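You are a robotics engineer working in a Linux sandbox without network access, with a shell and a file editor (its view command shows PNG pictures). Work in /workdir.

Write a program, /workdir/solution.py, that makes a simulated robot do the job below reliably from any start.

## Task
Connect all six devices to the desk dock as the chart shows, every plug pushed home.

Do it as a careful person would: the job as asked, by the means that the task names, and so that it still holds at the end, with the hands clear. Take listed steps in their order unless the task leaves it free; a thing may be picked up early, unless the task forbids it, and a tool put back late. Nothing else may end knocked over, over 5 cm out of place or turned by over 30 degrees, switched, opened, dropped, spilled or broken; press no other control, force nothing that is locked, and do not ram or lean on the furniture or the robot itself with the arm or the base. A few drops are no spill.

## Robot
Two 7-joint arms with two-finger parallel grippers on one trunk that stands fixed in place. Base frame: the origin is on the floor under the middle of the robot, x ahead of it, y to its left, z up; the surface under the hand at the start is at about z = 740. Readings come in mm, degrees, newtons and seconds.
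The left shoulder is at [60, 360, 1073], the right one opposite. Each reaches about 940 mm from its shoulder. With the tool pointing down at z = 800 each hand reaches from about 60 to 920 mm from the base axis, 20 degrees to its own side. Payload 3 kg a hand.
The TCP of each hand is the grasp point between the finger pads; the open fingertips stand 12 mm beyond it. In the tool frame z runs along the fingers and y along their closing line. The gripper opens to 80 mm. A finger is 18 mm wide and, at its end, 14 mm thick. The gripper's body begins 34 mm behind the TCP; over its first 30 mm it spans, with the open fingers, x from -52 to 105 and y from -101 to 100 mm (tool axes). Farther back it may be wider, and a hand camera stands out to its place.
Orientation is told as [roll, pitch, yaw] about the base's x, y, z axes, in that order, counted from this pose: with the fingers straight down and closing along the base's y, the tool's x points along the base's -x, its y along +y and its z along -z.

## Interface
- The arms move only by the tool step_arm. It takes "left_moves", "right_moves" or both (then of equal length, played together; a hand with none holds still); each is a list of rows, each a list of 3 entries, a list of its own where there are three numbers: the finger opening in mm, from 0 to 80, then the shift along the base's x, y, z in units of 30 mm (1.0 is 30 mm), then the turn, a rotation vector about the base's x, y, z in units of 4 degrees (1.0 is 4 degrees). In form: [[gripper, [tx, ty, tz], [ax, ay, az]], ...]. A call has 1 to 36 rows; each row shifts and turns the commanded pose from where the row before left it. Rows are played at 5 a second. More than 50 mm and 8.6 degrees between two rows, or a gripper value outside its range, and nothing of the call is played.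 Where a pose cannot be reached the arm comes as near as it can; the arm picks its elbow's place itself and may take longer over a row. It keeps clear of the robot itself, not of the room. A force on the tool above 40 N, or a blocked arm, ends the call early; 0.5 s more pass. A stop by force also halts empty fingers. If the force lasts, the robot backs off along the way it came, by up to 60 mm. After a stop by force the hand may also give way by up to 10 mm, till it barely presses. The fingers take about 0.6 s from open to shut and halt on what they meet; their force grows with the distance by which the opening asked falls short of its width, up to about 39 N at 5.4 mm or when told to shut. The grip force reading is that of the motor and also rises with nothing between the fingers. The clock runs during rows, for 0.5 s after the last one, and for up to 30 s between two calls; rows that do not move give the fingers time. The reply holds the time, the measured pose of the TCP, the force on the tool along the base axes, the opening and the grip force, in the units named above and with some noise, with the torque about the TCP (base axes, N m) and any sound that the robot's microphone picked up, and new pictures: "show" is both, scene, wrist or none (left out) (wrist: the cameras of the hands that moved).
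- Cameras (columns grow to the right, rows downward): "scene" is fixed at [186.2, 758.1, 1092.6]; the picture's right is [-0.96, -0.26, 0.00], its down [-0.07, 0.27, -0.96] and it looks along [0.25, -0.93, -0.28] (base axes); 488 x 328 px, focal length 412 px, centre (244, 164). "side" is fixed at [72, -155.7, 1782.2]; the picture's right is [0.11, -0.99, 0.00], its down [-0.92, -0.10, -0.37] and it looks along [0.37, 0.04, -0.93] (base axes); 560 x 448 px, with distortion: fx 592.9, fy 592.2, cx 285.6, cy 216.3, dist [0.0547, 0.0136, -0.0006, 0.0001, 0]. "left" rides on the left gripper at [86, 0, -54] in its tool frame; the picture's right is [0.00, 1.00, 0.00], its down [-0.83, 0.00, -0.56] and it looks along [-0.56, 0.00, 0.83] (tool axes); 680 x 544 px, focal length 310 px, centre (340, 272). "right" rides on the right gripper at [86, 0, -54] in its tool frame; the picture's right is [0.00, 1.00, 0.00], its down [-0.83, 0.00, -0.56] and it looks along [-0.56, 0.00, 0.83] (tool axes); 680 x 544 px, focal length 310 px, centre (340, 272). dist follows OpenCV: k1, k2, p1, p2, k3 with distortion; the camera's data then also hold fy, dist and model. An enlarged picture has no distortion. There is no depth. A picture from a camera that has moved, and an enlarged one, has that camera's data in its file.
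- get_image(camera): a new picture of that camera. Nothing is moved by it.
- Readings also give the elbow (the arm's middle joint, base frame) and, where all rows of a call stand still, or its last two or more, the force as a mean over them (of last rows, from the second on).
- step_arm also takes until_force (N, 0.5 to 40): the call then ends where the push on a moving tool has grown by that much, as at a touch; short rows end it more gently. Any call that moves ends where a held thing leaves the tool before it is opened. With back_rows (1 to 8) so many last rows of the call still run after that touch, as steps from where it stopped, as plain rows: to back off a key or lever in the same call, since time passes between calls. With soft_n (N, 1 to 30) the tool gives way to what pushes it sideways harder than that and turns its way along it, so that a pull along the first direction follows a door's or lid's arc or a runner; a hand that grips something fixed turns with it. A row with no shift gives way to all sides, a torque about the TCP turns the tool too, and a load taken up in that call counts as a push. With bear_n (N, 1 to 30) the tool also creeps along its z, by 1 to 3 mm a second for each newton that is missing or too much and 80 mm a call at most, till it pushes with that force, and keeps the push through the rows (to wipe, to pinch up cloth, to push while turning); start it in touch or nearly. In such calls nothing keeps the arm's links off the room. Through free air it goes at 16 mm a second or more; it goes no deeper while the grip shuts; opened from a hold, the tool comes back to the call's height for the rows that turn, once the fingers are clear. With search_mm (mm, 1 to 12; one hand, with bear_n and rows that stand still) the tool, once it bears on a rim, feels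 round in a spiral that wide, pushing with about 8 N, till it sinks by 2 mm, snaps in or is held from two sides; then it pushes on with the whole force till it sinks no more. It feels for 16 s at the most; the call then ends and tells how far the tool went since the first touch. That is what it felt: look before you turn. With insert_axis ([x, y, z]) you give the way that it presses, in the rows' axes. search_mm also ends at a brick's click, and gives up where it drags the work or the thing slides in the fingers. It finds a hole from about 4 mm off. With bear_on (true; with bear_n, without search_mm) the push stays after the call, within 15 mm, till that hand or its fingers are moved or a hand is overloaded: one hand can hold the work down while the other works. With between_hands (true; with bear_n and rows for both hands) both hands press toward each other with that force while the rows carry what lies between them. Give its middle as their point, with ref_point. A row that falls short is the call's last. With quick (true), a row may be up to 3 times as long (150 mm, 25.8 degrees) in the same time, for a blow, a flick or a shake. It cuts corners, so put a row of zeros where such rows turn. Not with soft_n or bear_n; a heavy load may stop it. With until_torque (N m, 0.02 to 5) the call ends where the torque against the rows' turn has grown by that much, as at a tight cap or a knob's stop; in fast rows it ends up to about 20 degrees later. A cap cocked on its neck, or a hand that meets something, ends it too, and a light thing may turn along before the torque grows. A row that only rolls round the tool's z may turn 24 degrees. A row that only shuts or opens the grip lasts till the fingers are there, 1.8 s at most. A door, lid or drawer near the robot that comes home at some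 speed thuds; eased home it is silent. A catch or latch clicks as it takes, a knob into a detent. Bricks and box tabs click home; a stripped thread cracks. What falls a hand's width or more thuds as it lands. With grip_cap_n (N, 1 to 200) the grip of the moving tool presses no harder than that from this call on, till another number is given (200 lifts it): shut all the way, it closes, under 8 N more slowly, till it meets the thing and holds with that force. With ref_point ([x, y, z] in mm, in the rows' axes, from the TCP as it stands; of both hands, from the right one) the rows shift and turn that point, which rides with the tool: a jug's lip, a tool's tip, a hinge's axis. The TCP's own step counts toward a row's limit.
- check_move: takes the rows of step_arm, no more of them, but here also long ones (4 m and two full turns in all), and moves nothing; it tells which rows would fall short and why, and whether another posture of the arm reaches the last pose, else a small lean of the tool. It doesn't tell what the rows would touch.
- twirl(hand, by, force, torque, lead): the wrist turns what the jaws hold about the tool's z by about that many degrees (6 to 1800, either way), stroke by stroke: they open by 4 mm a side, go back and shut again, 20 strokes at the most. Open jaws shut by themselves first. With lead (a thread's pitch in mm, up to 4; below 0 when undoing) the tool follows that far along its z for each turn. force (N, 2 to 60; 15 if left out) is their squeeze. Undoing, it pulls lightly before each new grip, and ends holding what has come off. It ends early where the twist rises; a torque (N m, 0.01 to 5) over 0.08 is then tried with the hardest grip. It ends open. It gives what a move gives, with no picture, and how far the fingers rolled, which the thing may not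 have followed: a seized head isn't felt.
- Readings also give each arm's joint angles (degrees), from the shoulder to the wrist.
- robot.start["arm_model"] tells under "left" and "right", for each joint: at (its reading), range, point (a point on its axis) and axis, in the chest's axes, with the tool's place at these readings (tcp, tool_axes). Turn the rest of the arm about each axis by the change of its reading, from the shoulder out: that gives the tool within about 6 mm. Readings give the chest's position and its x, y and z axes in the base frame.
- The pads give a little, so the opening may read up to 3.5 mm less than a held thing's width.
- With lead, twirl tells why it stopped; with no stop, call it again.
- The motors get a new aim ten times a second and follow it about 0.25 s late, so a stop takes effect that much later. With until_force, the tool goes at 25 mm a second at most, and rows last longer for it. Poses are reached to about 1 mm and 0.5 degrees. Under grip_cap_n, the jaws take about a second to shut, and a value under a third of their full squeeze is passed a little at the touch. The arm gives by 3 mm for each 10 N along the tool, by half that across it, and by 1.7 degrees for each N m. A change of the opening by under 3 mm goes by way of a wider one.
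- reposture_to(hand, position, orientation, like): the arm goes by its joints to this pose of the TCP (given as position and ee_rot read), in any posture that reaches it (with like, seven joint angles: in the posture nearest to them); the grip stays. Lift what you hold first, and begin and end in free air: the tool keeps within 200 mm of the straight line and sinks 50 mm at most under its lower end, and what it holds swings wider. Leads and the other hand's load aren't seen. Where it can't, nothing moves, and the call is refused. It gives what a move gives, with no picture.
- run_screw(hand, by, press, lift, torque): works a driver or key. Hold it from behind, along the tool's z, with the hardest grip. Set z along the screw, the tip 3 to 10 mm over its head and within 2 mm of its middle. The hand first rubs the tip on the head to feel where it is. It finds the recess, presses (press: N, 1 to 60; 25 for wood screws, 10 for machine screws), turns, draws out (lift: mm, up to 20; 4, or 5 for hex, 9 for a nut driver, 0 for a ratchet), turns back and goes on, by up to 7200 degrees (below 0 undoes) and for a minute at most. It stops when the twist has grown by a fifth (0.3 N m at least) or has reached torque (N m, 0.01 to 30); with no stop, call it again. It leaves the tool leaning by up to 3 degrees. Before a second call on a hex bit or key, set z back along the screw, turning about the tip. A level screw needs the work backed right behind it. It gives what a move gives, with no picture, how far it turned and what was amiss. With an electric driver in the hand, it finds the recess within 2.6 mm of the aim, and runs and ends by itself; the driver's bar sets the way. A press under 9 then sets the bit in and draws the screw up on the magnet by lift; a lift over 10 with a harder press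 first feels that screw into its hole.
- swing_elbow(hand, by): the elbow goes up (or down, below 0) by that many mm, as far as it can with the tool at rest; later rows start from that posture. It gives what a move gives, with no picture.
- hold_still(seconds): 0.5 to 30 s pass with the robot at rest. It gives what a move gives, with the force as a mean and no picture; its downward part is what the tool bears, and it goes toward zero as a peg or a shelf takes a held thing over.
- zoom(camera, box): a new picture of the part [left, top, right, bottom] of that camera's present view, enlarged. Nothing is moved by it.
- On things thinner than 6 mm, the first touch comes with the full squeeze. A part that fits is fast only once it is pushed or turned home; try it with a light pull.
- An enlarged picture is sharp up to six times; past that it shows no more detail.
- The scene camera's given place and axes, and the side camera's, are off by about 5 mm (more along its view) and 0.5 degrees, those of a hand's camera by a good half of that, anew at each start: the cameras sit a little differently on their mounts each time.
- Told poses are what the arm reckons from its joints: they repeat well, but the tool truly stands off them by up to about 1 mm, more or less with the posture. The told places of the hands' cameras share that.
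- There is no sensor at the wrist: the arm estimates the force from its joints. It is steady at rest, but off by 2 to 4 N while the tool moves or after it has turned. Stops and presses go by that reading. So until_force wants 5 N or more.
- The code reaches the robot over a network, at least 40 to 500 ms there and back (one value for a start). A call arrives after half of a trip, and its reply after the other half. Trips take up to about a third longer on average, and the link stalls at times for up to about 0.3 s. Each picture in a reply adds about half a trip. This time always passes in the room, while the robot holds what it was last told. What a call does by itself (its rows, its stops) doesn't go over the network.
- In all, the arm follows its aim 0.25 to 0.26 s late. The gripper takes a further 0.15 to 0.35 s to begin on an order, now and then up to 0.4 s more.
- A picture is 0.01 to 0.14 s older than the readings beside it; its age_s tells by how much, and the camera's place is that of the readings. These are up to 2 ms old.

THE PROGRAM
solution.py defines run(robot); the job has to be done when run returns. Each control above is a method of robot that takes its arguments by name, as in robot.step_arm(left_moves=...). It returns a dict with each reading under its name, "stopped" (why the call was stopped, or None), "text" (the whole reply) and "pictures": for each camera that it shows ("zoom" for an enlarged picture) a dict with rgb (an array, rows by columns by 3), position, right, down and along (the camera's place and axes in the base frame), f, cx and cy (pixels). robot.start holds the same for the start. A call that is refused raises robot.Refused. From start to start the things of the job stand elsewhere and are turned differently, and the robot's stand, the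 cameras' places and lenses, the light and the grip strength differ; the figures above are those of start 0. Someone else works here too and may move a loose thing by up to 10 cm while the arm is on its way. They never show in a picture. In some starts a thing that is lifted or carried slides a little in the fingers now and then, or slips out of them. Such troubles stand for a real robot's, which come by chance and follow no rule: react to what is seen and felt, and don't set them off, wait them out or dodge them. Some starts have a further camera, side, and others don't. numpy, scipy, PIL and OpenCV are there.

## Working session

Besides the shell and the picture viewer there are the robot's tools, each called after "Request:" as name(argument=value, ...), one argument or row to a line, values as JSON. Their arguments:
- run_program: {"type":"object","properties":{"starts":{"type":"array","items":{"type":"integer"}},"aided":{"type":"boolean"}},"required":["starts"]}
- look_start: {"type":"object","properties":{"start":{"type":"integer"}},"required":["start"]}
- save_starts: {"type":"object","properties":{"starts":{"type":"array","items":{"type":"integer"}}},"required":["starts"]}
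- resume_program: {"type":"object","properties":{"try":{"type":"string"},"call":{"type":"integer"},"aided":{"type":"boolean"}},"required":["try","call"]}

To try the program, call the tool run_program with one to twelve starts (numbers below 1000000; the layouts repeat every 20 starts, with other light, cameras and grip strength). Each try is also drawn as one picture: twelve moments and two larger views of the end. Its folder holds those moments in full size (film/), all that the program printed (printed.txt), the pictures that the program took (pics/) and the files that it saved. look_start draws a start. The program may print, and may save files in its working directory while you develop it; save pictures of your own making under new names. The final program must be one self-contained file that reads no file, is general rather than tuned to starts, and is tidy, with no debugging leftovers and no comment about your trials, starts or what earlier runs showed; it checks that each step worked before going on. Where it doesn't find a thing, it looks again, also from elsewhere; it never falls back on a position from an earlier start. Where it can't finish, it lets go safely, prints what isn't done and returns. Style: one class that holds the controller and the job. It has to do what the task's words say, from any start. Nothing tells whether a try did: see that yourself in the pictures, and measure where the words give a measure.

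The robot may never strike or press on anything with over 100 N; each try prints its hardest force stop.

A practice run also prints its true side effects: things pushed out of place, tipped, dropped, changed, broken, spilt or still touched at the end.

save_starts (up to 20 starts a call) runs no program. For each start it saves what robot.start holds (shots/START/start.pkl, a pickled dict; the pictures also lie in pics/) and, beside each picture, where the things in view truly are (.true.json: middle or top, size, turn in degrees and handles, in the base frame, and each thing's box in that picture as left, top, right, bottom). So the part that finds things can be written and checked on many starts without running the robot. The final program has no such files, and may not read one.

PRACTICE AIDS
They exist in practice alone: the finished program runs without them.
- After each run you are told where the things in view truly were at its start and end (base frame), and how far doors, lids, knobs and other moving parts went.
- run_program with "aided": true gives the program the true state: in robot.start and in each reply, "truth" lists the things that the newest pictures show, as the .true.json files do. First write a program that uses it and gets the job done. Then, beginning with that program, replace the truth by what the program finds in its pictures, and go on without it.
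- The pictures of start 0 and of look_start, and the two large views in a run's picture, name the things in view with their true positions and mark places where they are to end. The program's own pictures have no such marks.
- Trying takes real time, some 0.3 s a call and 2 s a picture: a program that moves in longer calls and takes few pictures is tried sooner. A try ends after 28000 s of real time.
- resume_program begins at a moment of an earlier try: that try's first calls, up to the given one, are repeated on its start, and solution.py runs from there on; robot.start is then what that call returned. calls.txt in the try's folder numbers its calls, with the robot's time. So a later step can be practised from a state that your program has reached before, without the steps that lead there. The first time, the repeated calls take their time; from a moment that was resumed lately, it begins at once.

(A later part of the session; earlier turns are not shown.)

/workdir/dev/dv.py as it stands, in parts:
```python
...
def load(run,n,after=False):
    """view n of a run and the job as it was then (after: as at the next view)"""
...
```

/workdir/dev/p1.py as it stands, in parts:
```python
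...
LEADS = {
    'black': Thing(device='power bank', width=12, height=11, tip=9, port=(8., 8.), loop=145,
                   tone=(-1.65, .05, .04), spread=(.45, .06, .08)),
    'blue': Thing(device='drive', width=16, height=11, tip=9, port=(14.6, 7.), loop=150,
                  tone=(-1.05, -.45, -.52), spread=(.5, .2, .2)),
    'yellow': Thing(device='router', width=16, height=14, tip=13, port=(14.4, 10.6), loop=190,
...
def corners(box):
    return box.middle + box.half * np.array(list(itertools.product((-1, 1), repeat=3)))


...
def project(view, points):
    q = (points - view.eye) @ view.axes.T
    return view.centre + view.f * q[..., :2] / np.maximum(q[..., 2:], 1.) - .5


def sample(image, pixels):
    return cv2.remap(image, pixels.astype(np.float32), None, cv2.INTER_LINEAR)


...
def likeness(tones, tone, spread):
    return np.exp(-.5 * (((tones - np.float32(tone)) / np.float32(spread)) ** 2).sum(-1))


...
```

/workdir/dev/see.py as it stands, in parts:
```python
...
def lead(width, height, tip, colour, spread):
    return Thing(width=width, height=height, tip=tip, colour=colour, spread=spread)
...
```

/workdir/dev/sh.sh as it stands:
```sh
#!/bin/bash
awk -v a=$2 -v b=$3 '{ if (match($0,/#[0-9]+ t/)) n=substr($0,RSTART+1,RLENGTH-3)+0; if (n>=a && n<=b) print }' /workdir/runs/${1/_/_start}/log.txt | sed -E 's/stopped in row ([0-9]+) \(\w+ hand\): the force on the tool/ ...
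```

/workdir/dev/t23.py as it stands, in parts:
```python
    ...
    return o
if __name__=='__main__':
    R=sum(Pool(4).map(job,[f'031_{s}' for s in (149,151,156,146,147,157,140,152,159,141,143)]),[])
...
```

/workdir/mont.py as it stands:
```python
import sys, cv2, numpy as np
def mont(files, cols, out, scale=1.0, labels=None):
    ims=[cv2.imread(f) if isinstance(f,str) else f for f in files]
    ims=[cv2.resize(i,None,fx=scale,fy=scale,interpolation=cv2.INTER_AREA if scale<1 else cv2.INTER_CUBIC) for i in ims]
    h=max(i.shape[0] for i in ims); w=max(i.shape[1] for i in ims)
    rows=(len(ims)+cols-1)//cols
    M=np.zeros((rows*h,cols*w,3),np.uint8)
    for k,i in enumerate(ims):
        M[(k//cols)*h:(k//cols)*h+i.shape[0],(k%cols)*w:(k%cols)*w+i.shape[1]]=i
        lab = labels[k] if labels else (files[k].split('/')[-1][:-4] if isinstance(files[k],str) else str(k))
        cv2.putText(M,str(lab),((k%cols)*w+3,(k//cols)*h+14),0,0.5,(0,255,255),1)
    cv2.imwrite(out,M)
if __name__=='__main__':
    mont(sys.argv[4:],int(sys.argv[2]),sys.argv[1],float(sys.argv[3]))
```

```bash
cd /workdir/dev; bash lg.sh 036 | cut -c1-2500
```

```text
== 036_start220 t 535.6 views 75 calls 331
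  CARRY [STOP#62] [STOP#79] gre/doc gre/spe red/doc red/mic whi/doc whi/pro bla/doc blu/doc blu/dri yel/doc yel/rou
== 036_start225 t 1501.1 views 166 calls 754
  CARRY LAY [STOP#68] [STOP#70] gre/doc gre/spe LAY bla/doc blu/doc dr40 blu/dri yel/doc yel/rou red/doc WAY(whi 16) LAY light(2.1) light(1.4) dr18 red/mic whi/doc dr34 [STOP#360] 
  !! t765 #360 v66 the right hand was stopped: stopped in row 5 (right hand): the force on the tool passed its limit at 51 N (the r
 [heard: pop#361] [heard: thud#362] bars 21 0 0.11 whi/pro sh(v76 red mic 2.8 -0.6 moved -2.0) insp(v77 red False True 1.8 -0.3 -14 0.49) REPRESS sh(v80 gre doc 3.9 -4.8 moved -49.8) insp(v81 gre False True -3.5 1.0 1 0.59) REPRESS sh(v82 gre doc 3.7 7.0 moved -38.8) sh(v83 red doc 3.3 3.2 moved -56.6) insp(v84 red False True -1.8 3.6 14 0.26) insp(v86 red False True -4.0 3.9 4 0.26) REPRESS sh(v87 red doc 3.5 2.8 moved -47.7) insp(v88 whi False True -0.0 -0.5 -2 0.49) sh(v89 yel doc 0.0 -1.8 moved -82.6) insp(v90 yel True True 15.8 6.0 -5 0.19) insp(v92 yel True True 13.5 0.9 -4 0.22) sh(v93 blu doc 7.5 -1.2 moved -95.5) insp(v94 blu False True -0.8 1.6 0 0.67) REPRESS sh(v95 blu doc 7.1 6.8 moved -88.3) sh(v96 bla doc 1.6 0.4 moved -111.4) insp(v97 bla False True 10.6 -0.2 -6 0.46) REPRESS sh(v98 bla doc 4.0 7.0 moved -105.4) sh(v100 yel rou 0.2 -3.2 moved -1.6) insp(v101 yel False True -9.6 10.8 -3 0.0) insp(v104 yel False True 0.2 -0.4 5 0.61) REPRESS 
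  !! t1052 #513 v104 no room for the fingers at the yellow plug
 [STOP#533] bars 17 0 0.41 [STOP#542] [STOP#544] yel/doc dr39 ~ ~ sh(v120 yel rou 5.4 -1.8 moved -6.1) insp(v121 yel False True -0.4 -0.8 4 0.6) REPRESS 
  !! t1240 #607 v121 no room for the fingers at the yellow plug
 sh(v122 blu dri 7.0 -1.6 moved -0.8) insp(v123 blu False True 0.5 -0.2 1 0.69) REPRESS sh(v125 bla doc 4.3 1.2 moved 104.7) insp(v126 bla False True 3.0 0.3 2 0.51) REPRESS sh(v127 bla doc 4.5 2.0 moved 105.5) sh(v128 blu doc 7.1 1.0 moved 88.0) insp(v129 blu False True 1.2 -0.2 0 0.69) REPRESS sh(v130 blu doc 7.2 1.4 moved 88.4) insp(v132 whi False True 8.8 -0.2 -3 0.51) sh(v133 red doc 2.6 0.2 moved 47.0) insp(v134 red False True 2.1 -1.2 -8 0.42) REPRESS sh(v135 red doc 3.4 0.4 moved 47.2) sh(v136 gre doc 3.7 0.0 moved 38.9) insp(v137 gre False True 2.1 0.0 -4 0.56) REPRESS sh(v138 gre doc 3.8 0.0 moved 38.9) insp(v147 whi False True 8.8 1.6 -1 0.54) sh(v152 yel rou 5.5 -1.2 moved -5.5) insp(v153 yel False True 0.1 0.1 4 0.61) REPRESS 
  !! t1447 #724 v153 no room for the fingers at the yellow plug
 sh(v154 yel rou 5.5 -1.4 moved -5.7) insp(v155 yel False True 0.2 -0.1 4 0.6) REPRESS 
  !! t1454 #728 v155 no room for the fingers at the yellow plug
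 insp(v160 whi False True 9.1 1.0 -4 0.46)
== 036_start226 t 688.8 views 86 calls 400
  [STOP#15] [STOP#16] CARRY [STOP#46] gre/doc gre/spe 
  !! t247 #133 v32 the right hand falls short
 bla/doc blu/doc blu/dri yel/doc yel/rou gre/spe LAY red/doc WAY(whi 5) LAY red/mic whi/doc whi/pro
== 036_start227 t 563.1 views 73 calls 333
  [STOP#15] [STOP#17] gre/doc gre/spe dr20 red/doc red/mic ~ whi/doc whi/pro bla/doc blu/doc blu/dri yel/doc yel/rou dr20
== 036_start229 t 623.3 views 74 calls 334
  CARRY gre/doc gre/spe red/doc ~ red/mic whi/doc whi/pro bla/doc blu/doc blu/dri yel/doc yel/rou
== 036_start231 t 721.7 views 92 calls 424
  [STOP#15] gre/doc gre/spe bla/doc blu/doc blu/dri yel/doc yel/rou red/doc WAY(whi 11) LAY 
  !! t444 #247 v49 the fingers do not get down to the desk beside the red lead
 dr28 red/mic whi/doc 
  !! t546 #307 v58 the fingers did not close on the white plug alone
 whi/doc whi/pro sh(v74 yel doc 5.7 -2.8 moved -1.8) insp(v75 yel False True -3.5 0.6 2 0.62) REPRESS
== 036_start232 t 538.4 views 77 calls 349
  CARRY bla/doc blu/doc blu/dri yel/doc yel/rou gre/doc WAY(red 4) LAY gre/spe red/doc red/mic whi/doc whi/pro
== 036_start233 t 601.9 views 76 calls 335
  gre/doc gre/spe LAY red/doc red/mic whi/doc whi/pro bla/doc blu/doc blu/dri yel/doc yel/rou
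== 036_start236 t 628.5 views 82 calls 359
  CARRY LAY CARRY gre/doc gre/spe red/doc red/mic whi/doc whi/pro bla/doc WAY(blu 33) LAY blu/doc blu/dri yel/doc yel/rou
== 036_start237 t 547.5 views 74 calls 339
  [STOP#15] gre/doc gre/spe LAY 
  !! t174 #102 v25 the right hand falls short
 LAY bla/doc blu/doc blu/dri yel/doc yel/rou gre/spe red/doc red/mic whi/doc whi/pro
== 036_start238 t 519.2 views 71 calls 326
  [STOP#15] CARRY gre/doc gre/spe dr27 red/doc red/mic bla/doc blu/doc blu/dri yel/doc yel/rou whi/doc whi/pro
== 036_start239 t 538.3 views 75 calls 341
  CARRY LAY gre/doc gre/spe red/doc red/mic whi/doc whi/pro bla/doc blu/doc blu/dri yel/doc yel/rou
```

View /workdir/runs/036_start225/film.png

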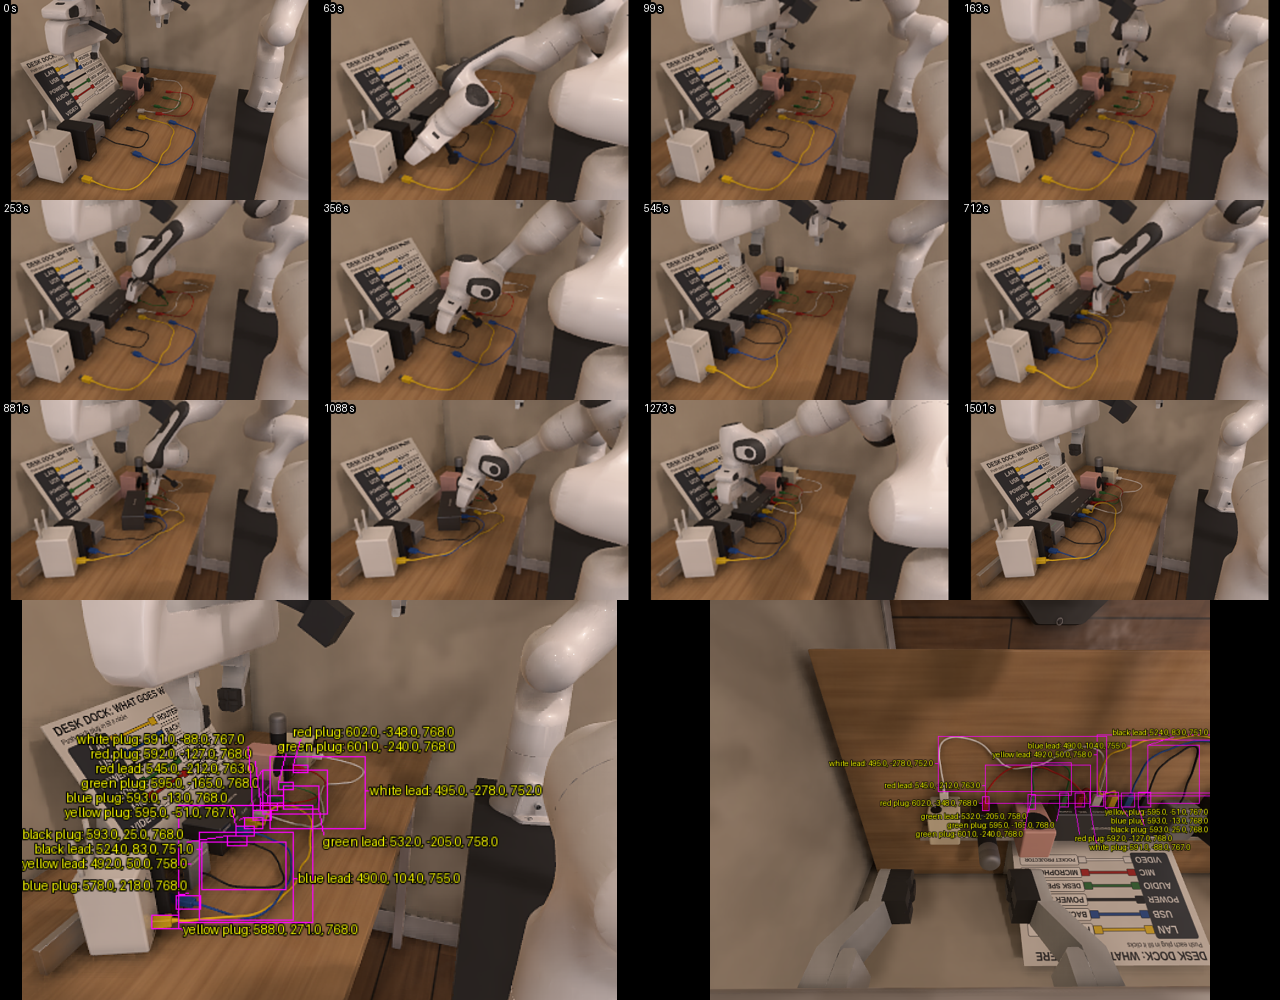

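```bash
cd /workdir/dev; bash sh.sh 036_225 322 375 200
```

```text
#322 t686.2 r n2 p[535.9, -87.1, 777.7] r[0.1, -0.4, 17.5] F[-0.6, 1.2, -0.6] w20.5  
#323 t688.4 r n6 p[535.2, -87.4, 760.0] r[0.0, 0.2, 17.5] F[0.8, -0.3, -0.8] w20.5  
#324 t691.0 r n9 p[535.1, -87.8, 752.7] r[0.0, 0.2, 17.6] F[-1.1, 1.2, 1.5] w20.5 STOP8 
#325 t692.7 r n2 p[535.1, -87.8, 752.7] r[0.0, 0.2, 17.6] F[-1.3, 0.7, 1.7] w3.8 stopped in row 2 (right hand): the held thing left the tool; the commanded pose is now the measured one ['stopped in ro
#326 t696.7 r n15 p[481.6, -132.2, 754.0] r[0.0, 0.0, 0.0] F[0.9, -0.9, -2.2] w3.8  
#327 t698.5 r n2 p[481.7, -132.1, 754.0] r[0.0, 0.0, 0.0] F[0.7, -0.9, -2.1] w15.8  
#328 t700.7 r n6 p[481.5, -132.9, 783.3] r[0.0, 0.0, 0.0] F[2.6, -3.5, -2.2] w15.8  
travel right [[551.0, -31.0, 812.0]] lean 14 lack -10.9 ends [30.  24.3]
#329 t703.3 r n5 p[551.2, -31.5, 812.7] r[0.0, -13.9, 17.3] F[0.5, -4.8, -3.0] w44.2  
VIEW 62 #330 cpu 67
cand white [597. -87.  -6.]0.62 [600. -88.  -6.]0.63 [597. -88.  -6.]0.61
sighted white [567.4 -26.1  17.4] -> [599.5 -87.9  -6. ] 0.63
travel right [[569.0, -85.0, 827.0]] lean 10 lack -7.6 ends [24.  19.6]
#331 t707.1 r n5 p[569.5, -84.0, 826.6] r[-0.1, -10.0, -5.9] F[1.4, -2.8, -2.6] w43.7  
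VIEW 63 #332 cpu 69
cand white [597. -87.  -6.]0.62 [598. -86.  -5.]0.64 [584. -87. -30.]0.24 [605. -94. -21.]0.30
sighted white [599.5 -87.9  -6. ] -> [598.1 -86.4  -5. ] 0.64
DRAW white [598.1 -86.4  -5. ] 16 [519.2 -82.2 752. ] [484.7 -53.3 754. ] [571.9 -64.4  -1.5]
travel right [[519.0, -82.0, 786.0]] lean 0 lack -7.4 ends [19.4 30. ]
#333 t710.9 r n4 p[518.6, -82.4, 786.6] r[0.1, -0.1, 4.7] F[2.9, -2.2, -3.3] w19.7  
#334 t712.4 r n2 p[519.6, -81.7, 778.1] r[0.1, -0.1, 4.6] F[0.5, -3.3, -3.0] w19.7  
#335 t714.6 r n6 p[519.0, -82.7, 759.7] r[0.1, -0.1, 5.1] F[-0.3, -0.2, 0.9] w19.7  
#336 t717.2 r n9 p[519.3, -81.7, 752.4] r[0.0, 0.4, 5.1] F[0.7, 0.6, 0.9] w19.7 STOP8 
#337 t719.7 r n2 p[519.3, -81.7, 752.5] r[0.0, 0.3, 5.1] F[0.3, 1.1, 0.9] w3.7  
#338 t722.7 r n10 p[485.0, -53.1, 754.1] r[-0.4, 0.1, -0.1] F[0.5, -0.5, 0.4] w3.7  
#339 t724.4 r n2 p[485.1, -53.1, 754.2] r[-0.4, 0.1, -0.1] F[0.3, -0.6, 0.3] w15.7  
#340 t726.4 r n5 p[484.7, -52.9, 784.1] r[-0.3, 0.0, -0.1] F[-0.8, -1.5, -2.3] w15.7  
travel right [[554.0, -64.0, 812.0]] lean 14 lack -14.5 ends [30. 30.]
#341 t728.6 r n4 p[554.4, -63.9, 812.7] r[0.2, -14.0, -1.5] F[0.1, -0.4, 0.5] w43.7  
VIEW 64 #342 cpu 70
cand white [566. -57.  -2.]0.65 [566. -57.  -2.]0.65 [563. -57.  -2.]0.55 [561. -75. -67.]0.26
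sighted white [571.9 -64.4  -1.5] -> [566.  -56.9  -2.5] 0.65
pick white namespace(lean=14, ahead=-20, above=np.float64(9.920845775708967), width=20, opening=34)
travel right [[529.0, -64.0, 813.0], [521.0, -56.0, 777.0], [546.0, -56.0, 777.0]] lean 14 lack -1.5 ends [30.  10.7]
#343 t733.0 r n6 p[546.2, -56.2, 777.5] r[0.0, -13.9, -2.5] F[-0.9, -0.1, 0.6] w33.8  
#344 t734.4 r n2 p[546.4, -56.4, 769.7] r[0.0, -14.2, -2.6] F[-0.1, 0.7, 3.4] w33.8  
#345 t736.6 r n6 p[545.8, -55.3, 754.6] r[0.0, -14.0, -2.5] F[-1.0, 0.7, 0.4] w33.8  
#346 t739.2 r n2 p[545.8, -55.3, 754.7] r[0.0, -14.1, -2.6] F[-0.4, 1.3, 0.3] w19.5  
light -0.5 11.5
#347 t741.1 r n2 p[545.8, -55.1, 754.8] r[-0.1, -14.1, -2.6] F[-0.4, 1.0, 0.2] w19.0  
gripped -1.0 ahead -20.2 high -0.8 [-0.4, 1.0, 0.2]
draped 34
#348 t743.6 r n7 p[513.7, -54.5, 759.1] r[-0.1, -14.1, -2.6] F[2.5, -1.0, -0.5] w19.0  
#349 t745.6 r n5 p[513.4, -54.1, 795.1] r[-0.1, -14.1, -2.6] F[0.9, -1.1, -0.4] w19.0  
VIEW 65 #350 cpu 72
travel right [[548.0, -79.0, 795.0]] lean 14 lack -4.8 ends [26.5 16.8]
#351 t748.0 r n3 p[547.9, -79.2, 795.6] r[-0.2, -13.9, 0.2] F[-2.0, 1.3, 0.0] w19.0  
#352 t749.4 r n2 p[548.0, -79.5, 770.2] r[-0.1, -13.9, 0.1] F[-0.4, -0.9, 0.6] w19.0  
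VIEW 66 #353 cpu 72
port white dock 0.2 0.4 0.99
#354 t752.3 r n6 p[570.9, -79.0, 776.2] r[0.5, -14.0, 0.1] F[-5.3, -1.4, -0.3] w19.0  
#355 t753.6 r n2 p[572.7, -78.6, 777.2] r[0.1, -14.0, -0.1] F[-4.0, -0.1, -0.4] w19.0  
#356 t756.5 r n9 p[585.2, -78.4, 777.3] r[-0.2, -13.3, 0.3] F[-25.0, -1.6, 4.8] w19.0  ['heard: snap']
INSERT white dock snap True short [ 1.5 -0.7 -0.2] [-25.0, -1.6, 4.8] False snap
#357 t757.8 r n2 p[586.4, -78.7, 777.2] r[-0.2, -13.3, 0.3] F[-27.0, -1.4, 5.1] w19.0  
INSERT white dock snap True short [ 0.3 -0.4 -0.1] [-27.0, -1.4, 5.1] False None
#358 t760.9 r n2 p[582.4, -78.7, 777.1] r[-0.1, -12.4, 1.4] F[-3.9, -1.2, 0.0] w25.0  
#359 t763.1 r n6 p[576.6, -79.2, 808.7] r[-0.4, -13.6, 0.2] F[-4.6, 2.5, -4.8] w25.3  
travel right [[577.0, -79.0, 850.0], [659.0, -79.0, 850.0], [659.0, -79.0, 838.0]] lean 0 lack -3.6 ends [15.6 24.3]
#360 t765.4 r n7 p[608.4, -75.9, 847.5] r[-0.8, -6.1, 0.9] F[-9.4, -0.3, -2.1] w44.3 STOP5 passed its limit at 51 N (the readings are from after the stop); the commanded pose is now the measured one [
TROUBLE the right hand was stopped: STOP5 passed its limit at 51 N (the readings are from after the stop); the commanded pose is now the measured one
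travel right [[480.0, -76.0, 1000.0]] lean 0 lack -18.0 ends [30. 30.]
#361 t767.6 r n6 p[481.6, -77.0, 1001.9] r[0.0, -0.4, -0.7] F[0.0, 0.4, -0.4] w44.3  ['heard: pop']
#362 t771.3 r n0 p[379.8, -410.1, 1150.2] r[-0.2, 0.1, -0.1] F[1.3, -0.5, -0.5] w44.3  ['heard: thud']
#363 t774.2 l n0 p[429.6, 259.9, 1019.9] r[0.1, 0.0, 0.0] F[3.3, -1.4, -1.4] w44.2  
travel left [[528.0, -60.0, 877.0]] lean 6 lack -18.0 ends [30. 30.]
#364 t777.3 l n10 p[528.0, -60.8, 877.6] r[-0.1, -6.1, -0.1] F[2.8, -1.4, -1.9] w80.0  
VIEW 67 #365 cpu 73
confirm dock [606.9 -60.1   0. ] -> [607.7 -60.3  -0.7] 0.24
bars 21 0 0.11
found dock [522.3 -90.   19.4] 0.64 0.48
travel left [[443.0, -90.0, 877.0]] lean 6 lack -18.0 ends [30. 30.]
#366 t780.4 l n3 p[443.2, -89.8, 877.2] r[-0.1, -5.9, 0.3] F[-0.1, -0.7, -1.0] w80.0  
VIEW 68 #367 cpu 73
confirm dock [522.3 -90.   19.4] -> [524.3 -90.   20.5] 0.68
bars 0 0 0.56
travel left [[443.0, -90.0, 1000.0]] lean 0 lack -18.0 ends [30. 30.]
#368 t783.1 l n4 p[443.5, -88.8, 1000.5] r[0.0, 0.0, 0.0] F[0.6, 0.2, -1.7] w80.0  
#369 t787.4 l n0 p[379.3, 410.0, 1150.3] r[0.0, 0.0, -0.2] F[1.1, 0.4, -1.5] w80.0  
#370 t790.3 r n0 p[430.0, -260.1, 1019.6] r[-0.2, 0.0, -0.1] F[-0.3, 0.1, 0.8] w44.3  
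travel right [[533.0, -240.0, 931.0]] lean 6 lack -18.0 ends [30. 30.]
#371 t792.4 r n5 p[533.6, -239.9, 931.5] r[0.4, -5.6, -0.1] F[1.1, -0.8, -0.2] w80.0  
VIEW 69 #372 cpu 74
confirm speaker [ 612.3 -239.9    0. ] -> [ 611.7 -240.5    0.3] 0.73
NEXT white projector whi0
travel right [[429.0, -478.0, 812.0]] lean 14 lack -18.0 ends [30. 30.]
#373 t796.2 r n8 p[429.5, -477.8, 813.2] r[-0.1, -14.5, 0.3] F[0.3, 0.8, -0.5] w44.0  
VIEW 70 #374 cpu 74
cand white [ 448. -528.  -71.]0.51 [ 443. -479.   85.]0.23 [ 454. -529.  -66.]0.43
sighted white [ 446.9 -478.     0. ] -> [ 448.1 -527.6  -71. ] 0.51
travel right [[441.0, -512.0, 812.0]] lean 14 lack -18.0 ends [30. 30.]
#375 t800.1 r n8 p[441.1, -512.7, 812.2] r[-0.2, -13.9, -45.0] F[1.3, -3.4, -1.4] w44.0  
VIEW 71 #376 cpu 75
cand white [ 449. -527.  -70.]0.59 [ 440. -500.  106.]0.49 [ 454. -532.  -70.]0.44
sighted white [ 448.1 -527.6  -71. ] -> [ 449.1 -527.   -70. ] 0.59
pick white namespace(lean=14, ahead=-20, above=np.float64(9.920845775708967), width=20, opening=34)
travel right [[442.0, -508.0, 777.0]] lean 14 lack -18.0 ends [30. 30.]
```

```bash
cd /workdir/dev; python sv.py 3 0.75 036_225:61,62,63,64,65,66,67,68,69; cat sv.py
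```

```text
# sv.py cols scale run:n[,n..] ... ; overlay of the model as it was after the view (p: plain)
from dv import *
cols,sc=int(sys.argv[1]),float(sys.argv[2]); ims=[];L=[]
for a in sys.argv[3:]:
    run,ns=a.split(':')
    for n in ns.split(','):
        plain=n.endswith('p'); before=n.endswith('b'); n=int(n.rstrip('pb')); J,v=load(run,n,not before)
        th=[] if plain else J.standing()+J.plugs+J.plugged()
        if v.load and not plain and hasattr(v.load,'grip'):
            g=v.load.grip; R=v.pose[1]; yaw=np.degrees(np.arctan2(-R[0,1],R[1,1])); p=v.pose[0]-heading(yaw)*g.ahead
            th=[J.new_plug(v.load.thing.colour,(p[0],p[1],yaw),p[2]-g.above-DESK)]
        ims.append(draw(v,th)[::-1,::-1].copy()); L.append(f'{run}:{n}')
mont(ims,cols,'/workdir/v/a.png',sc,L)
```

View /workdir/v/a.png

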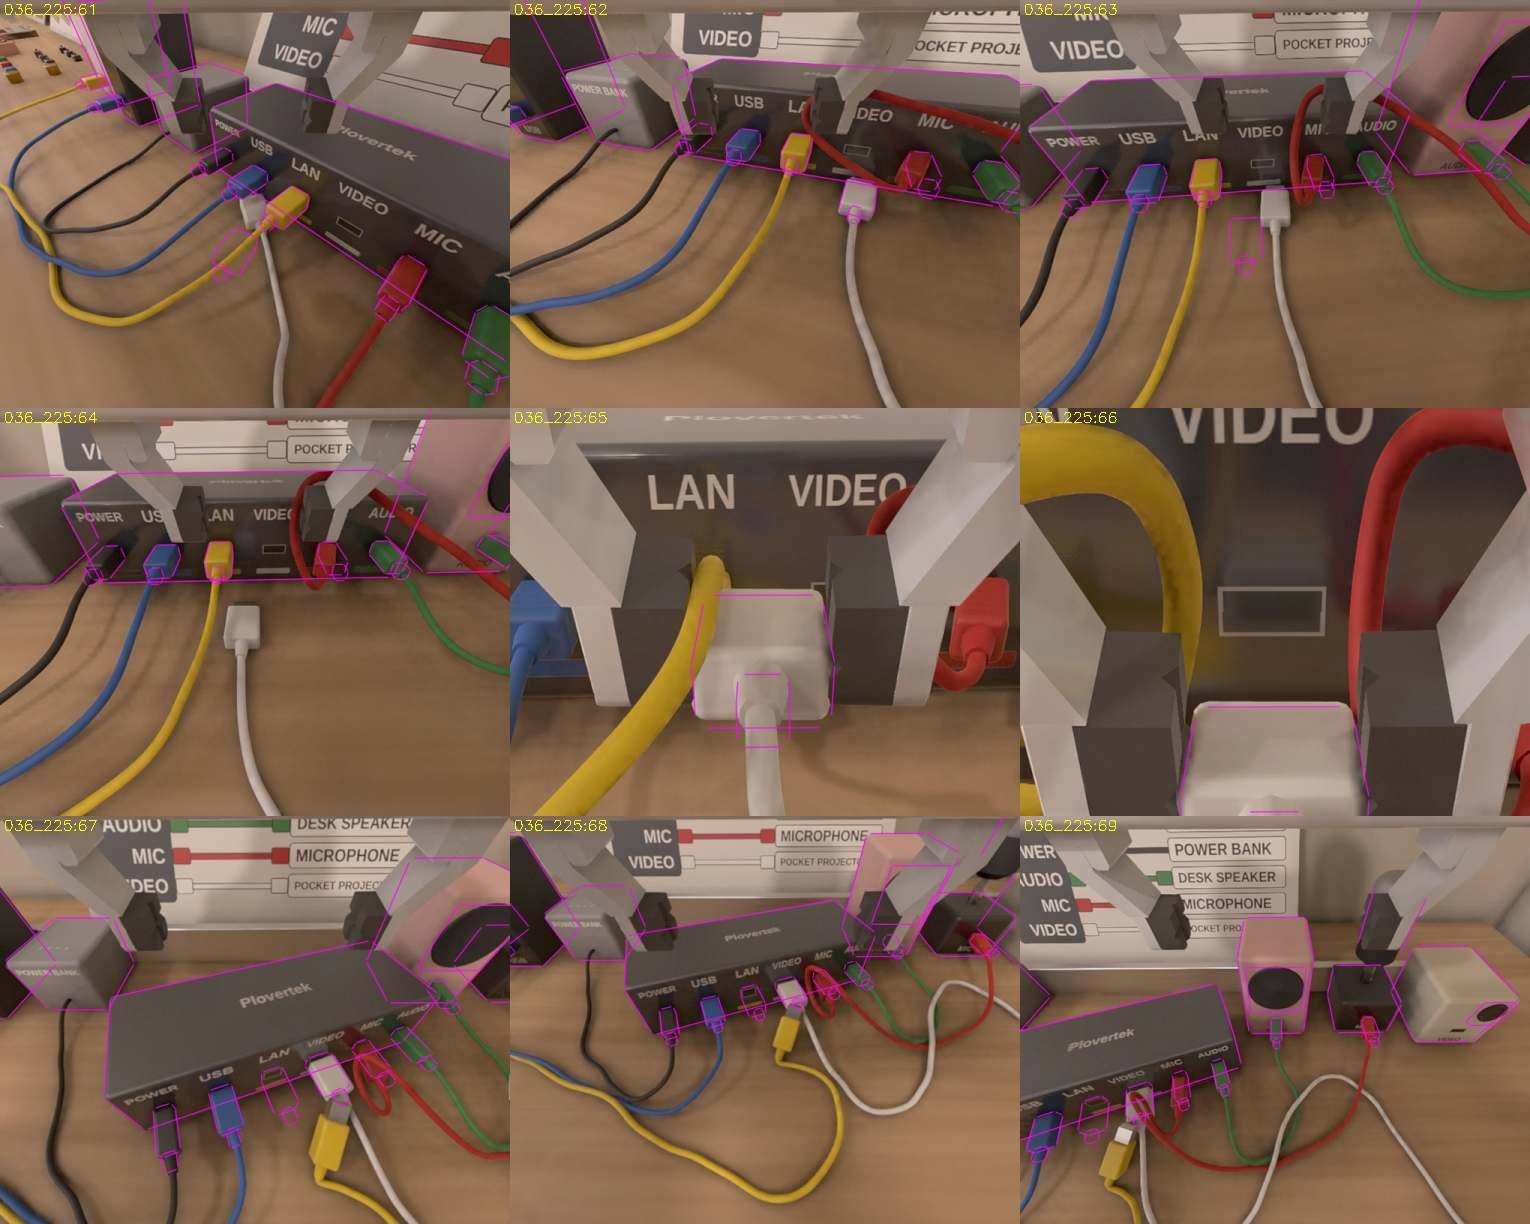

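```bash
cd /workdir/dev; grep -nE "NEXT|WAY|lay down|sighted|DRAW|pick|light|draped|VIEW" ../runs/036_start225/log.txt | awk -F: '$1>330 && $1<720' | cut -c1-190 | grep -v VIEW | head -80; bash sh.sh 036_225 312 322 200
```

```text
334:NEXT blue dock blu0 blu140 yel155 yel295 whi165 whi305 red25 red165
342:sighted blue [409.7 -65.6 -16.5] -> [410.2 -63.4 -14.5] 0.88
343:pick blue namespace(lean=14, ahead=-20, above=np.float64(9.920845775708967), width=16, opening=30)
349:light -0.3 9.2
352:draped 40
372:NEXT blue drive blu0 yel155 yel295 whi180 whi320 red25 red165
378:sighted blue [464.6 160.4 -14. ] -> [464.7 161.3 -18. ] 0.89
379:pick blue namespace(lean=36, ahead=-24, above=np.float64(11.098271203131628), width=16, opening=30)
385:light -0.5 11.1
388:draped 0
406:NEXT yellow dock yel0 yel140 whi180 whi320 red25 red165
413:sighted yellow [539.3 -59.   -2. ] -> [520.9 -60.7 -16. ] 0.76
414:pick yellow namespace(lean=14, ahead=-20, above=np.float64(8.420845775708967), width=16, opening=30)
422:light -0.3 11.8
425:draped 0
444:NEXT yellow router yel0 whi165 whi305 red25 red165
449:sighted yellow [555.7 313.5   0.5] -> [556.1 310.6 -25.5] 0.78
450:pick yellow namespace(lean=36, ahead=-24, above=np.float64(9.598271203131628), width=16, opening=30)
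457:light -0.3 11.7
460:draped 4
478:NEXT red dock whi165 whi305 red25 red165
488:sighted red [ 482.8 -106.9   10.5] -> [ 483.7 -107.7    4. ] 0.79
489:WAY white [ 566.2 -108.6    8.5] 16
495:sighted white [ 566.2 -108.6    8.5] -> [ 565.4 -107.9    8.5] 0.54
496:pick white namespace(lean=14, ahead=-16, above=np.float64(9.920845775708967), width=20, opening=34)
502:light -0.5 12.4
505:draped 0
508:lay down white (np.float64(35.228349782575144), array([561.9, -78.4,   0. ]))
520:sighted red [ 483.9 -106.6    6. ] -> [ 483.1 -106.6    6.5] 0.76
521:pick red namespace(lean=14, ahead=-20, above=np.float64(9.920845775708967), width=12, opening=26)
528:light 2.1 8.5
533:light 1.4 6.8
536:draped 18
560:NEXT red microphone whi140 whi280 red0
565:sighted red [ 504.2 -331.1   12. ] -> [ 505.4 -335.3  -11.5] 0.8
566:pick red namespace(lean=28, ahead=-24, above=np.float64(10.920615179380142), width=12, opening=26)
572:light 0.0 13.8
575:draped 0
597:NEXT white dock whi0 whi140
602:sighted white [562.7 -77.7   7.5] -> [597.6  -0.8  58. ] 0.44
607:sighted white [597.6  -0.8  58. ] -> [597.6  -0.8  58. ] 0.44
608:DRAW white [597.6  -0.8  58. ] 145 [535.6 -87.5 752. ] [ 481.9 -132.5  754. ] [567.4 -26.1  17.4]
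622:sighted white [567.4 -26.1  17.4] -> [599.5 -87.9  -6. ] 0.63
627:sighted white [599.5 -87.9  -6. ] -> [598.1 -86.4  -5. ] 0.64
628:DRAW white [598.1 -86.4  -5. ] 16 [519.2 -82.2 752. ] [484.7 -53.3 754. ] [571.9 -64.4  -1.5]
642:sighted white [571.9 -64.4  -1.5] -> [566.  -56.9  -2.5] 0.65
643:pick white namespace(lean=14, ahead=-20, above=np.float64(9.920845775708967), width=20, opening=34)
649:light -0.5 11.5
652:draped 34
695:NEXT white projector whi0
700:sighted white [ 446.9 -478.     0. ] -> [ 448.1 -527.6  -71. ] 0.51
705:sighted white [ 448.1 -527.6  -71. ] -> [ 449.1 -527.   -70. ] 0.59
706:pick white namespace(lean=14, ahead=-20, above=np.float64(9.920845775708967), width=20, opening=34)
712:light -0.5 11.5
715:draped 0
#312 t663.6 r n2 p[593.1, -347.9, 778.3] r[0.1, -27.8, 0.1] F[-20.5, 1.6, 3.9] w11.5  
INSERT red microphone snap True short [-4.   0.2  0.1] [-20.5, 1.6, 3.9] False None
#313 t666.3 r n2 p[593.0, -347.9, 778.4] r[0.1, -27.7, 0.1] F[0.1, -0.9, 0.1] w16.5  
#314 t668.5 r n6 p[576.9, -348.4, 808.8] r[0.3, -28.2, 0.0] F[0.8, -1.3, -0.9] w16.5  
travel right [[577.0, -348.0, 850.0], [612.0, -348.0, 905.0]] lean 0 lack -1.4 ends [19.8 10.5]
#315 t671.2 r n8 p[612.1, -347.3, 904.6] r[-0.5, 0.0, -0.2] F[-2.0, -2.6, -3.1] w44.5  
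VIEW 59 #316 cpu 64
shoulder red microphone 3.7 1.4 moved None
NEXT white dock whi0 whi140
travel right [[587.0, -347.0, 905.0], [520.0, -80.0, 812.0], [545.0, -80.0, 812.0]] lean 14 lack -1.5 ends [10.7 30. ]
#317 t675.9 r n12 p[545.6, -80.6, 812.5] r[0.1, -13.9, 7.8] F[-0.4, -1.6, -1.8] w44.5  
VIEW 60 #318 cpu 65
cand white [598.  -1.  58.]0.44 [598.  -1.  58.]0.44 [614.   7.  32.]0.41
sighted white [562.7 -77.7   7.5] -> [597.6  -0.8  58. ] 0.44
travel right [[571.0, -32.0, 842.0]] lean 10 lack -7.9 ends [30.  27.1]
#319 t679.7 r n7 p[571.8, -31.2, 841.7] r[0.0, -10.0, 44.7] F[-2.3, 1.3, 1.0] w44.5  
VIEW 61 #320 cpu 65
cand white [597.  -2.  58.]0.41
sighted white [597.6  -0.8  58. ] -> [597.6  -0.8  58. ] 0.44
DRAW white [597.6  -0.8  58. ] 145 [535.6 -87.5 752. ] [ 481.9 -132.5  754. ] [567.4 -26.1  17.4]
travel right [[547.0, -31.0, 842.0], [511.0, -87.0, 786.0], [536.0, -87.0, 786.0]] lean 0 lack -2.1 ends [27.  14.1]
#321 t684.8 r n10 p[535.4, -87.9, 786.3] r[0.1, 0.2, 17.5] F[-0.3, 1.1, -1.7] w20.5  
#322 t686.2 r n2 p[535.9, -87.1, 777.7] r[0.1, -0.4, 17.5] F[-0.6, 1.2, -0.6] w20.5  
```

```bash
cd /workdir/dev; python sv.py 4 0.56 036_225:47,48,49,50,51,52,54,55,56,57,59,60; cat res.py
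```

```text
# res.py run view 'python to run with job restored'
import sys,pickle,base64,glob
R=sorted(glob.glob('/workdir/runs/'+sys.argv[1].replace('_','_start')))[0]
s=pickle.load(open(f'{R}/v{int(sys.argv[2]):03d}.pkl','rb'))['job']; s['cables']=s['cables'][:0]
src=''.join(open(f'/workdir/dev/{f}.py').read() for f in ('p1','p2','dbg'))
src+=f'''
import base64
def run(robot):
    J=job=Dev(robot); s=pickle.loads(base64.b64decode({base64.b64encode(pickle.dumps(s))!r}))
    for k,(p,se) in s['dev'].items(): J.devices[k].pose,J.devices[k].seated=p,se
    for c,p,q in s['plugs']: J.plugs.append(J.new_plug(c,p)); J.plugs[-1].quality=q
    for p,f in zip(J.ports,s['filled']): p.filled=f
    J.rail,J.middle,J.mount,J.grey=s['rail'],s['middle'],s['mount'],s['grey']; J.stops=[J.rail]
    J.opening={{h:round(min(80.,J.width(h)),1) for h in HANDS}}
    P={{(p.colour,p.device.name):p for p in J.ports}}
    try: exec({sys.argv[3]!r},globals(),locals())
    except Exception: print(traceback.format_exc()[-1200:])
    print('t', job.state['time'], 'views', job.nv, 'calls', job.robot.n)
'''
open('/workdir/solution.py','w').write(src)
```

View /workdir/v/a.png

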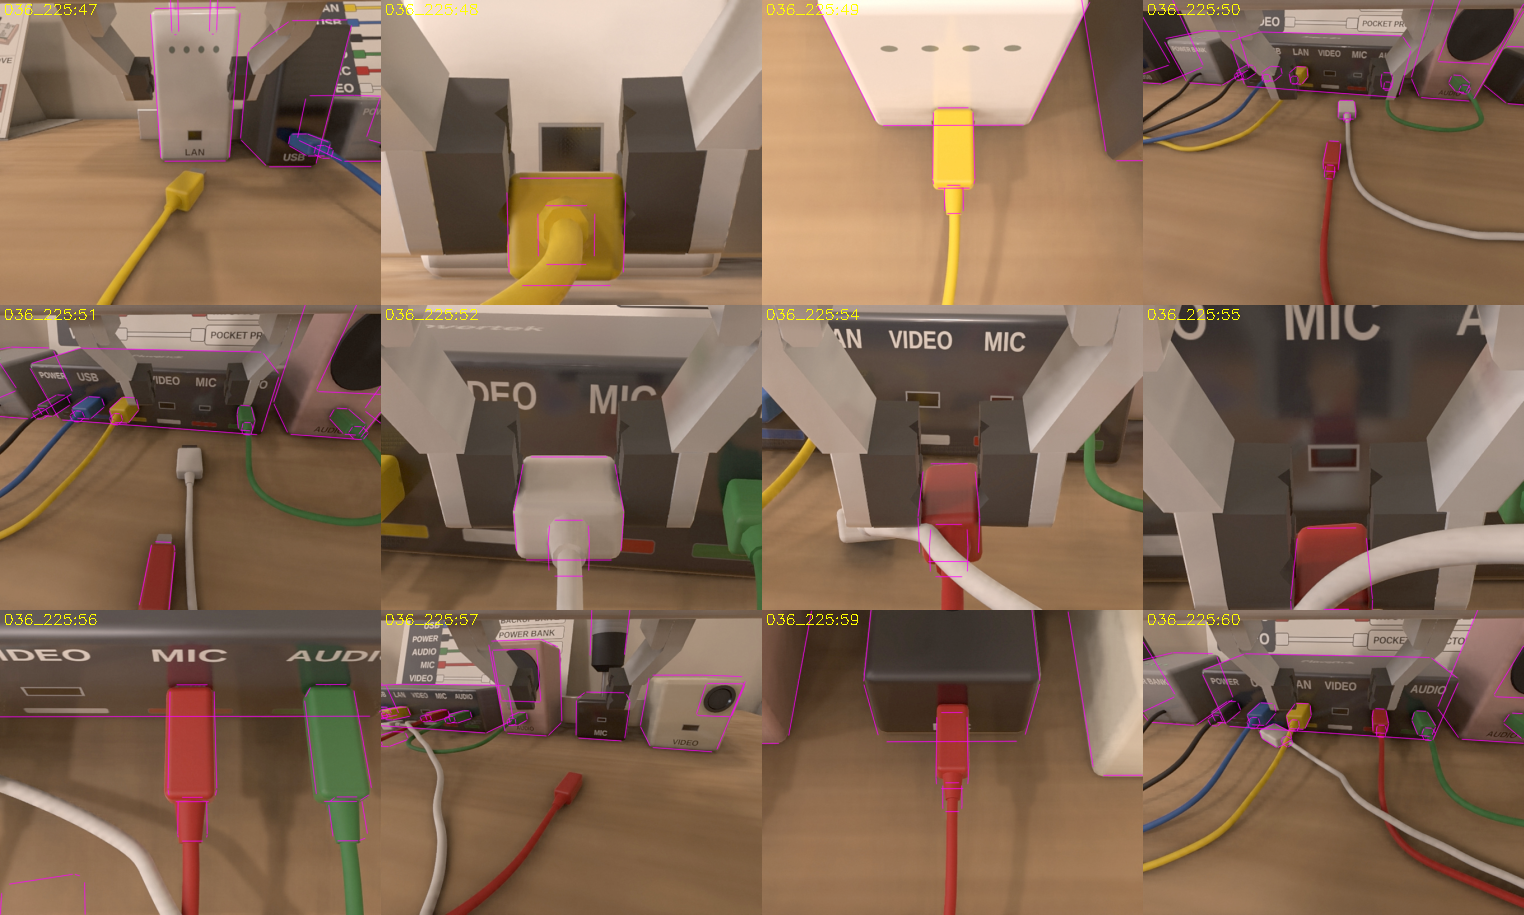

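```bash
cd /workdir/dev; cat dv.py; cat > ent.py <<'P'
from dv import *
import glob,re,pickle
from multiprocessing import Pool
def one(r):
    run=r.split('/')[-1].replace('start','')
    L=open(r+'/log.txt').read().split('\n'); out=[]
    for i,l in enumerate(L):
        if l.startswith('VIEW') and any(x.startswith('draped') for x in L[i-4:i]) and not any(x.startswith('travel') for x in L[i-2:i]):
            n=int(l.split()[1])
            try: J,v=load(run,n,False)
            except Exception as e: print(run,n,e); continue
            if not v.load: continue
            (tcp, axes), (corner, beside, ahead) = v.pose, v.load.corners[[1, 3, 5]]
            def meas(ss,ts):
                top = np.array([[corner + s * (ahead - corner) + t * (beside - corner) for s in ss] for t in ts])
                tones = sample(v.tones, project(v, tcp + top @ axes.T))
                return max(((likeness(tones, lead.tone, lead.spread) > .25).mean(),c) for c, lead in LEADS.items() if c != v.load.thing.colour)
            out.append((run,n,v.load.thing.colour,meas(np.linspace(.1,.85,16),np.linspace(.15,.85,7)),meas(np.linspace(.1,.85,16),np.linspace(.06,.94,9)),meas(np.linspace(-.3,.1,8),np.linspace(.3,.7,5))))
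    return out
if __name__=='__main__':
    R=sorted(glob.glob('/workdir/runs/03[2456]_*'))
    with Pool(4) as p: A=sum(p.map(one,R),[])
    pickle.dump(A,open('ent.pkl','wb')); print(len(A))
    for a in sorted(A,key=lambda a:-a[4][0])[:30]: print(a[0],a[1],a[2],*[f'{m[0]:.2f}{m[1]}' for m in a[3:]])
    print()
    for a in sorted(A,key=lambda a:-a[5][0])[:30]: print(a[0],a[1],a[2],*[f'{m[0]:.2f}{m[1]}' for m in a[3:]])
P
nproc; time python ent.py
```

```text
import pickle,sys,time,functools,os,glob
sys.path.insert(0,'/workdir')
from mont import mont
exec(open('/workdir/dev/p1.py').read()+open('/workdir/dev/p2.py').read())
np.set_printoptions(suppress=True,precision=2,linewidth=200)
DockJob.note=lambda s,*a: print(*a) if getattr(s,'loud',0) else None
def lean_of(pose): return np.degrees(np.arcsin(-pose[1][2, 0]))
def raw(run,n):
    d=pickle.load(open(f'/workdir/runs/{run}/x_{n}.pkl','rb'))
    u,_,vt=np.linalg.svd(np.array([d['right'],d['down'],d['along']],float))
    return Thing(rgb=d['rgb'],eye=np.array(d['position'],float),axes=u@vt,f=d['f'],centre=np.array([d['cx'],d['cy']]),pose=(d['tcp'],d['R']),opening=d['w'],truth=d['truth'],hand=d['cam'],load=None)
def gam(im,g=0.7): return np.ascontiguousarray((255*(np.clip(im,0,255)/255.)**g).astype(np.uint8))
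def newjob(): return DockJob(Thing(start={}))
def rdir(run): return sorted(glob.glob(f'/workdir/runs/{run}*' if '_' not in str(run) else '/workdir/runs/'+run.replace('_','_start')))[0]
def load(run,n,after=False):
    """view n of a run and the job as it was then (after: as at the next view)"""
    R=rdir(run); d=pickle.load(open(f'{R}/v{n:03d}.pkl','rb')); J=newjob(); s=d['job']
    if after and os.path.exists(f'{R}/v{n+1:03d}.pkl'): s=pickle.load(open(f'{R}/v{n+1:03d}.pkl','rb'))['job']
    for k,(p,se) in s['dev'].items(): J.devices[k].pose,J.devices[k].seated=p,se
    for c,p,q in s['plugs']: J.plugs.append(J.new_plug(c,p)); J.plugs[-1].quality=q
    for p,f in zip(J.ports,s['filled']): p.filled=f
    J.rail,J.middle,J.mount,J.grey,J.cables=s['rail'],s['middle'],s['mount'],s['grey'],s['cables']
    v=Thing(**d['view']); v.rgb=cv2.imdecode(v.rgb,1)[:,:,::-1].copy(); v.truth=d['truth']
    return J,J.develop(v)
def draw(v,things,im=None,sc=1):
    if im is None: im=cv2.resize(gam(v.rgb[:,:,::-1]),None,fx=sc,fy=sc,interpolation=cv2.INTER_CUBIC)
    for t in things:
        if t.pose is None: continue
        for b in (t.boxes if hasattr(t,'name') else t.boxes[:2]):
            p,n=outline(b,local(v.eye,t.pose),2)
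            for e in p.reshape(-1,2,3):
                if ((placed(e,t.pose)[0]-v.eye)@v.axes[2]).min()<10: continue
                u=(project(v,placed(e,t.pose))[0]+.5)*sc-.5
                if np.abs(u).max()<3000: cv2.line(im,tuple((u[0]*16).astype(int)),tuple((u[1]*16).astype(int)),(255,0,255),1,cv2.LINE_AA,4)
    return im
2
379
035_205 56 red 0.48white 0.41white 0.28white
035_205 54 white 0.00yellow 0.15black 0.00yellow
036_225 65 white 0.00yellow 0.11yellow 0.00yellow
036_226 59 white 0.00yellow 0.08black 0.00yellow
036_226 68 white 0.00yellow 0.07black 0.00yellow
036_226 72 white 0.00yellow 0.07black 0.00yellow
034_185 71 white 0.00yellow 0.06black 0.00yellow
032_166 53 white 0.00yellow 0.05black 0.00yellow
035_205 81 white 0.00yellow 0.05black 0.00yellow
035_216 47 white 0.00yellow 0.05black 0.00yellow
032_165 64 white 0.00yellow 0.04black 0.00yellow
035_216 43 white 0.00yellow 0.04black 0.00yellow
032_179 39 white 0.00yellow 0.03black 0.00yellow
034_180 51 blue 0.00yellow 0.03black 0.00yellow
034_192 59 white 0.00yellow 0.03black 0.00yellow
034_196 43 white 0.00yellow 0.03black 0.00yellow
035_213 44 green 0.00yellow 0.03black 0.00yellow
032_165 54 white 0.00yellow 0.03black 0.00yellow
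032_166 62 white 0.00yellow 0.03black 0.00yellow
032_179 43 white 0.00yellow 0.03black 0.00yellow
034_184 39 white 0.00yellow 0.03black 0.00yellow
034_194 49 blue 0.00yellow 0.03black 0.00yellow
035_202 40 white 0.00yellow 0.03black 0.00yellow
036_229 38 white 0.00yellow 0.03black 0.00yellow
036_233 40 white 0.00yellow 0.03black 0.00yellow
034_185 54 white 0.00yellow 0.02black 0.00yellow
034_196 47 white 0.00yellow 0.02black 0.00yellow
035_201 39 white 0.00yellow 0.02black 0.00yellow
035_203 35 white 0.00yellow 0.02black 0.00yellow
036_226 38 blue 0.00yellow 0.02black 0.00yellow

035_205 56 red 0.48white 0.41white 0.28white
035_205 59 red 0.00yellow 0.00yellow 0.05white
036_225 54 red 0.00yellow 0.00yellow 0.03white
032_160 24 green 0.00yellow 0.00yellow 0.00yellow
032_160 32 red 0.00yellow 0.00yellow 0.00yellow
032_160 39 white 0.00yellow 0.00yellow 0.00yellow
032_160 43 white 0.00yellow 0.00yellow 0.00yellow
032_160 47 black 0.00yellow 0.00yellow 0.00yellow
032_160 51 blue 0.00yellow 0.00yellow 0.00yellow
032_160 58 yellow 0.00white 0.00white 0.00white
032_162 20 green 0.00yellow 0.00yellow 0.00yellow
032_162 28 red 0.00yellow 0.00yellow 0.00yellow
032_162 35 white 0.00yellow 0.00yellow 0.00yellow
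032_162 39 white 0.00yellow 0.00yellow 0.00yellow
032_162 43 black 0.00yellow 0.00yellow 0.00yellow
032_162 47 blue 0.00yellow 0.00yellow 0.00yellow
032_162 54 yellow 0.00white 0.00white 0.00white
032_163 21 green 0.00yellow 0.00yellow 0.00yellow
032_163 28 red 0.00yellow 0.00yellow 0.00yellow
032_163 35 white 0.00yellow 0.00yellow 0.00yellow
032_163 39 white 0.00yellow 0.00yellow 0.00yellow
032_163 46 blue 0.00yellow 0.00yellow 0.00yellow
032_163 53 yellow 0.00white 0.00white 0.00white
032_165 25 green 0.00yellow 0.00yellow 0.00yellow
032_165 30 green 0.00yellow 0.00yellow 0.00yellow
032_165 35 black 0.00yellow 0.00yellow 0.00yellow
032_165 39 blue 0.00yellow 0.00yellow 0.00yellow
032_165 46 yellow 0.00white 0.00white 0.00white
032_165 54 white 0.00yellow 0.03black 0.00yellow
032_165 57 red 0.00yellow 0.00yellow 0.00yellow
real	0m8.915s
user	0m15.165s
sys	0m0.926s
```

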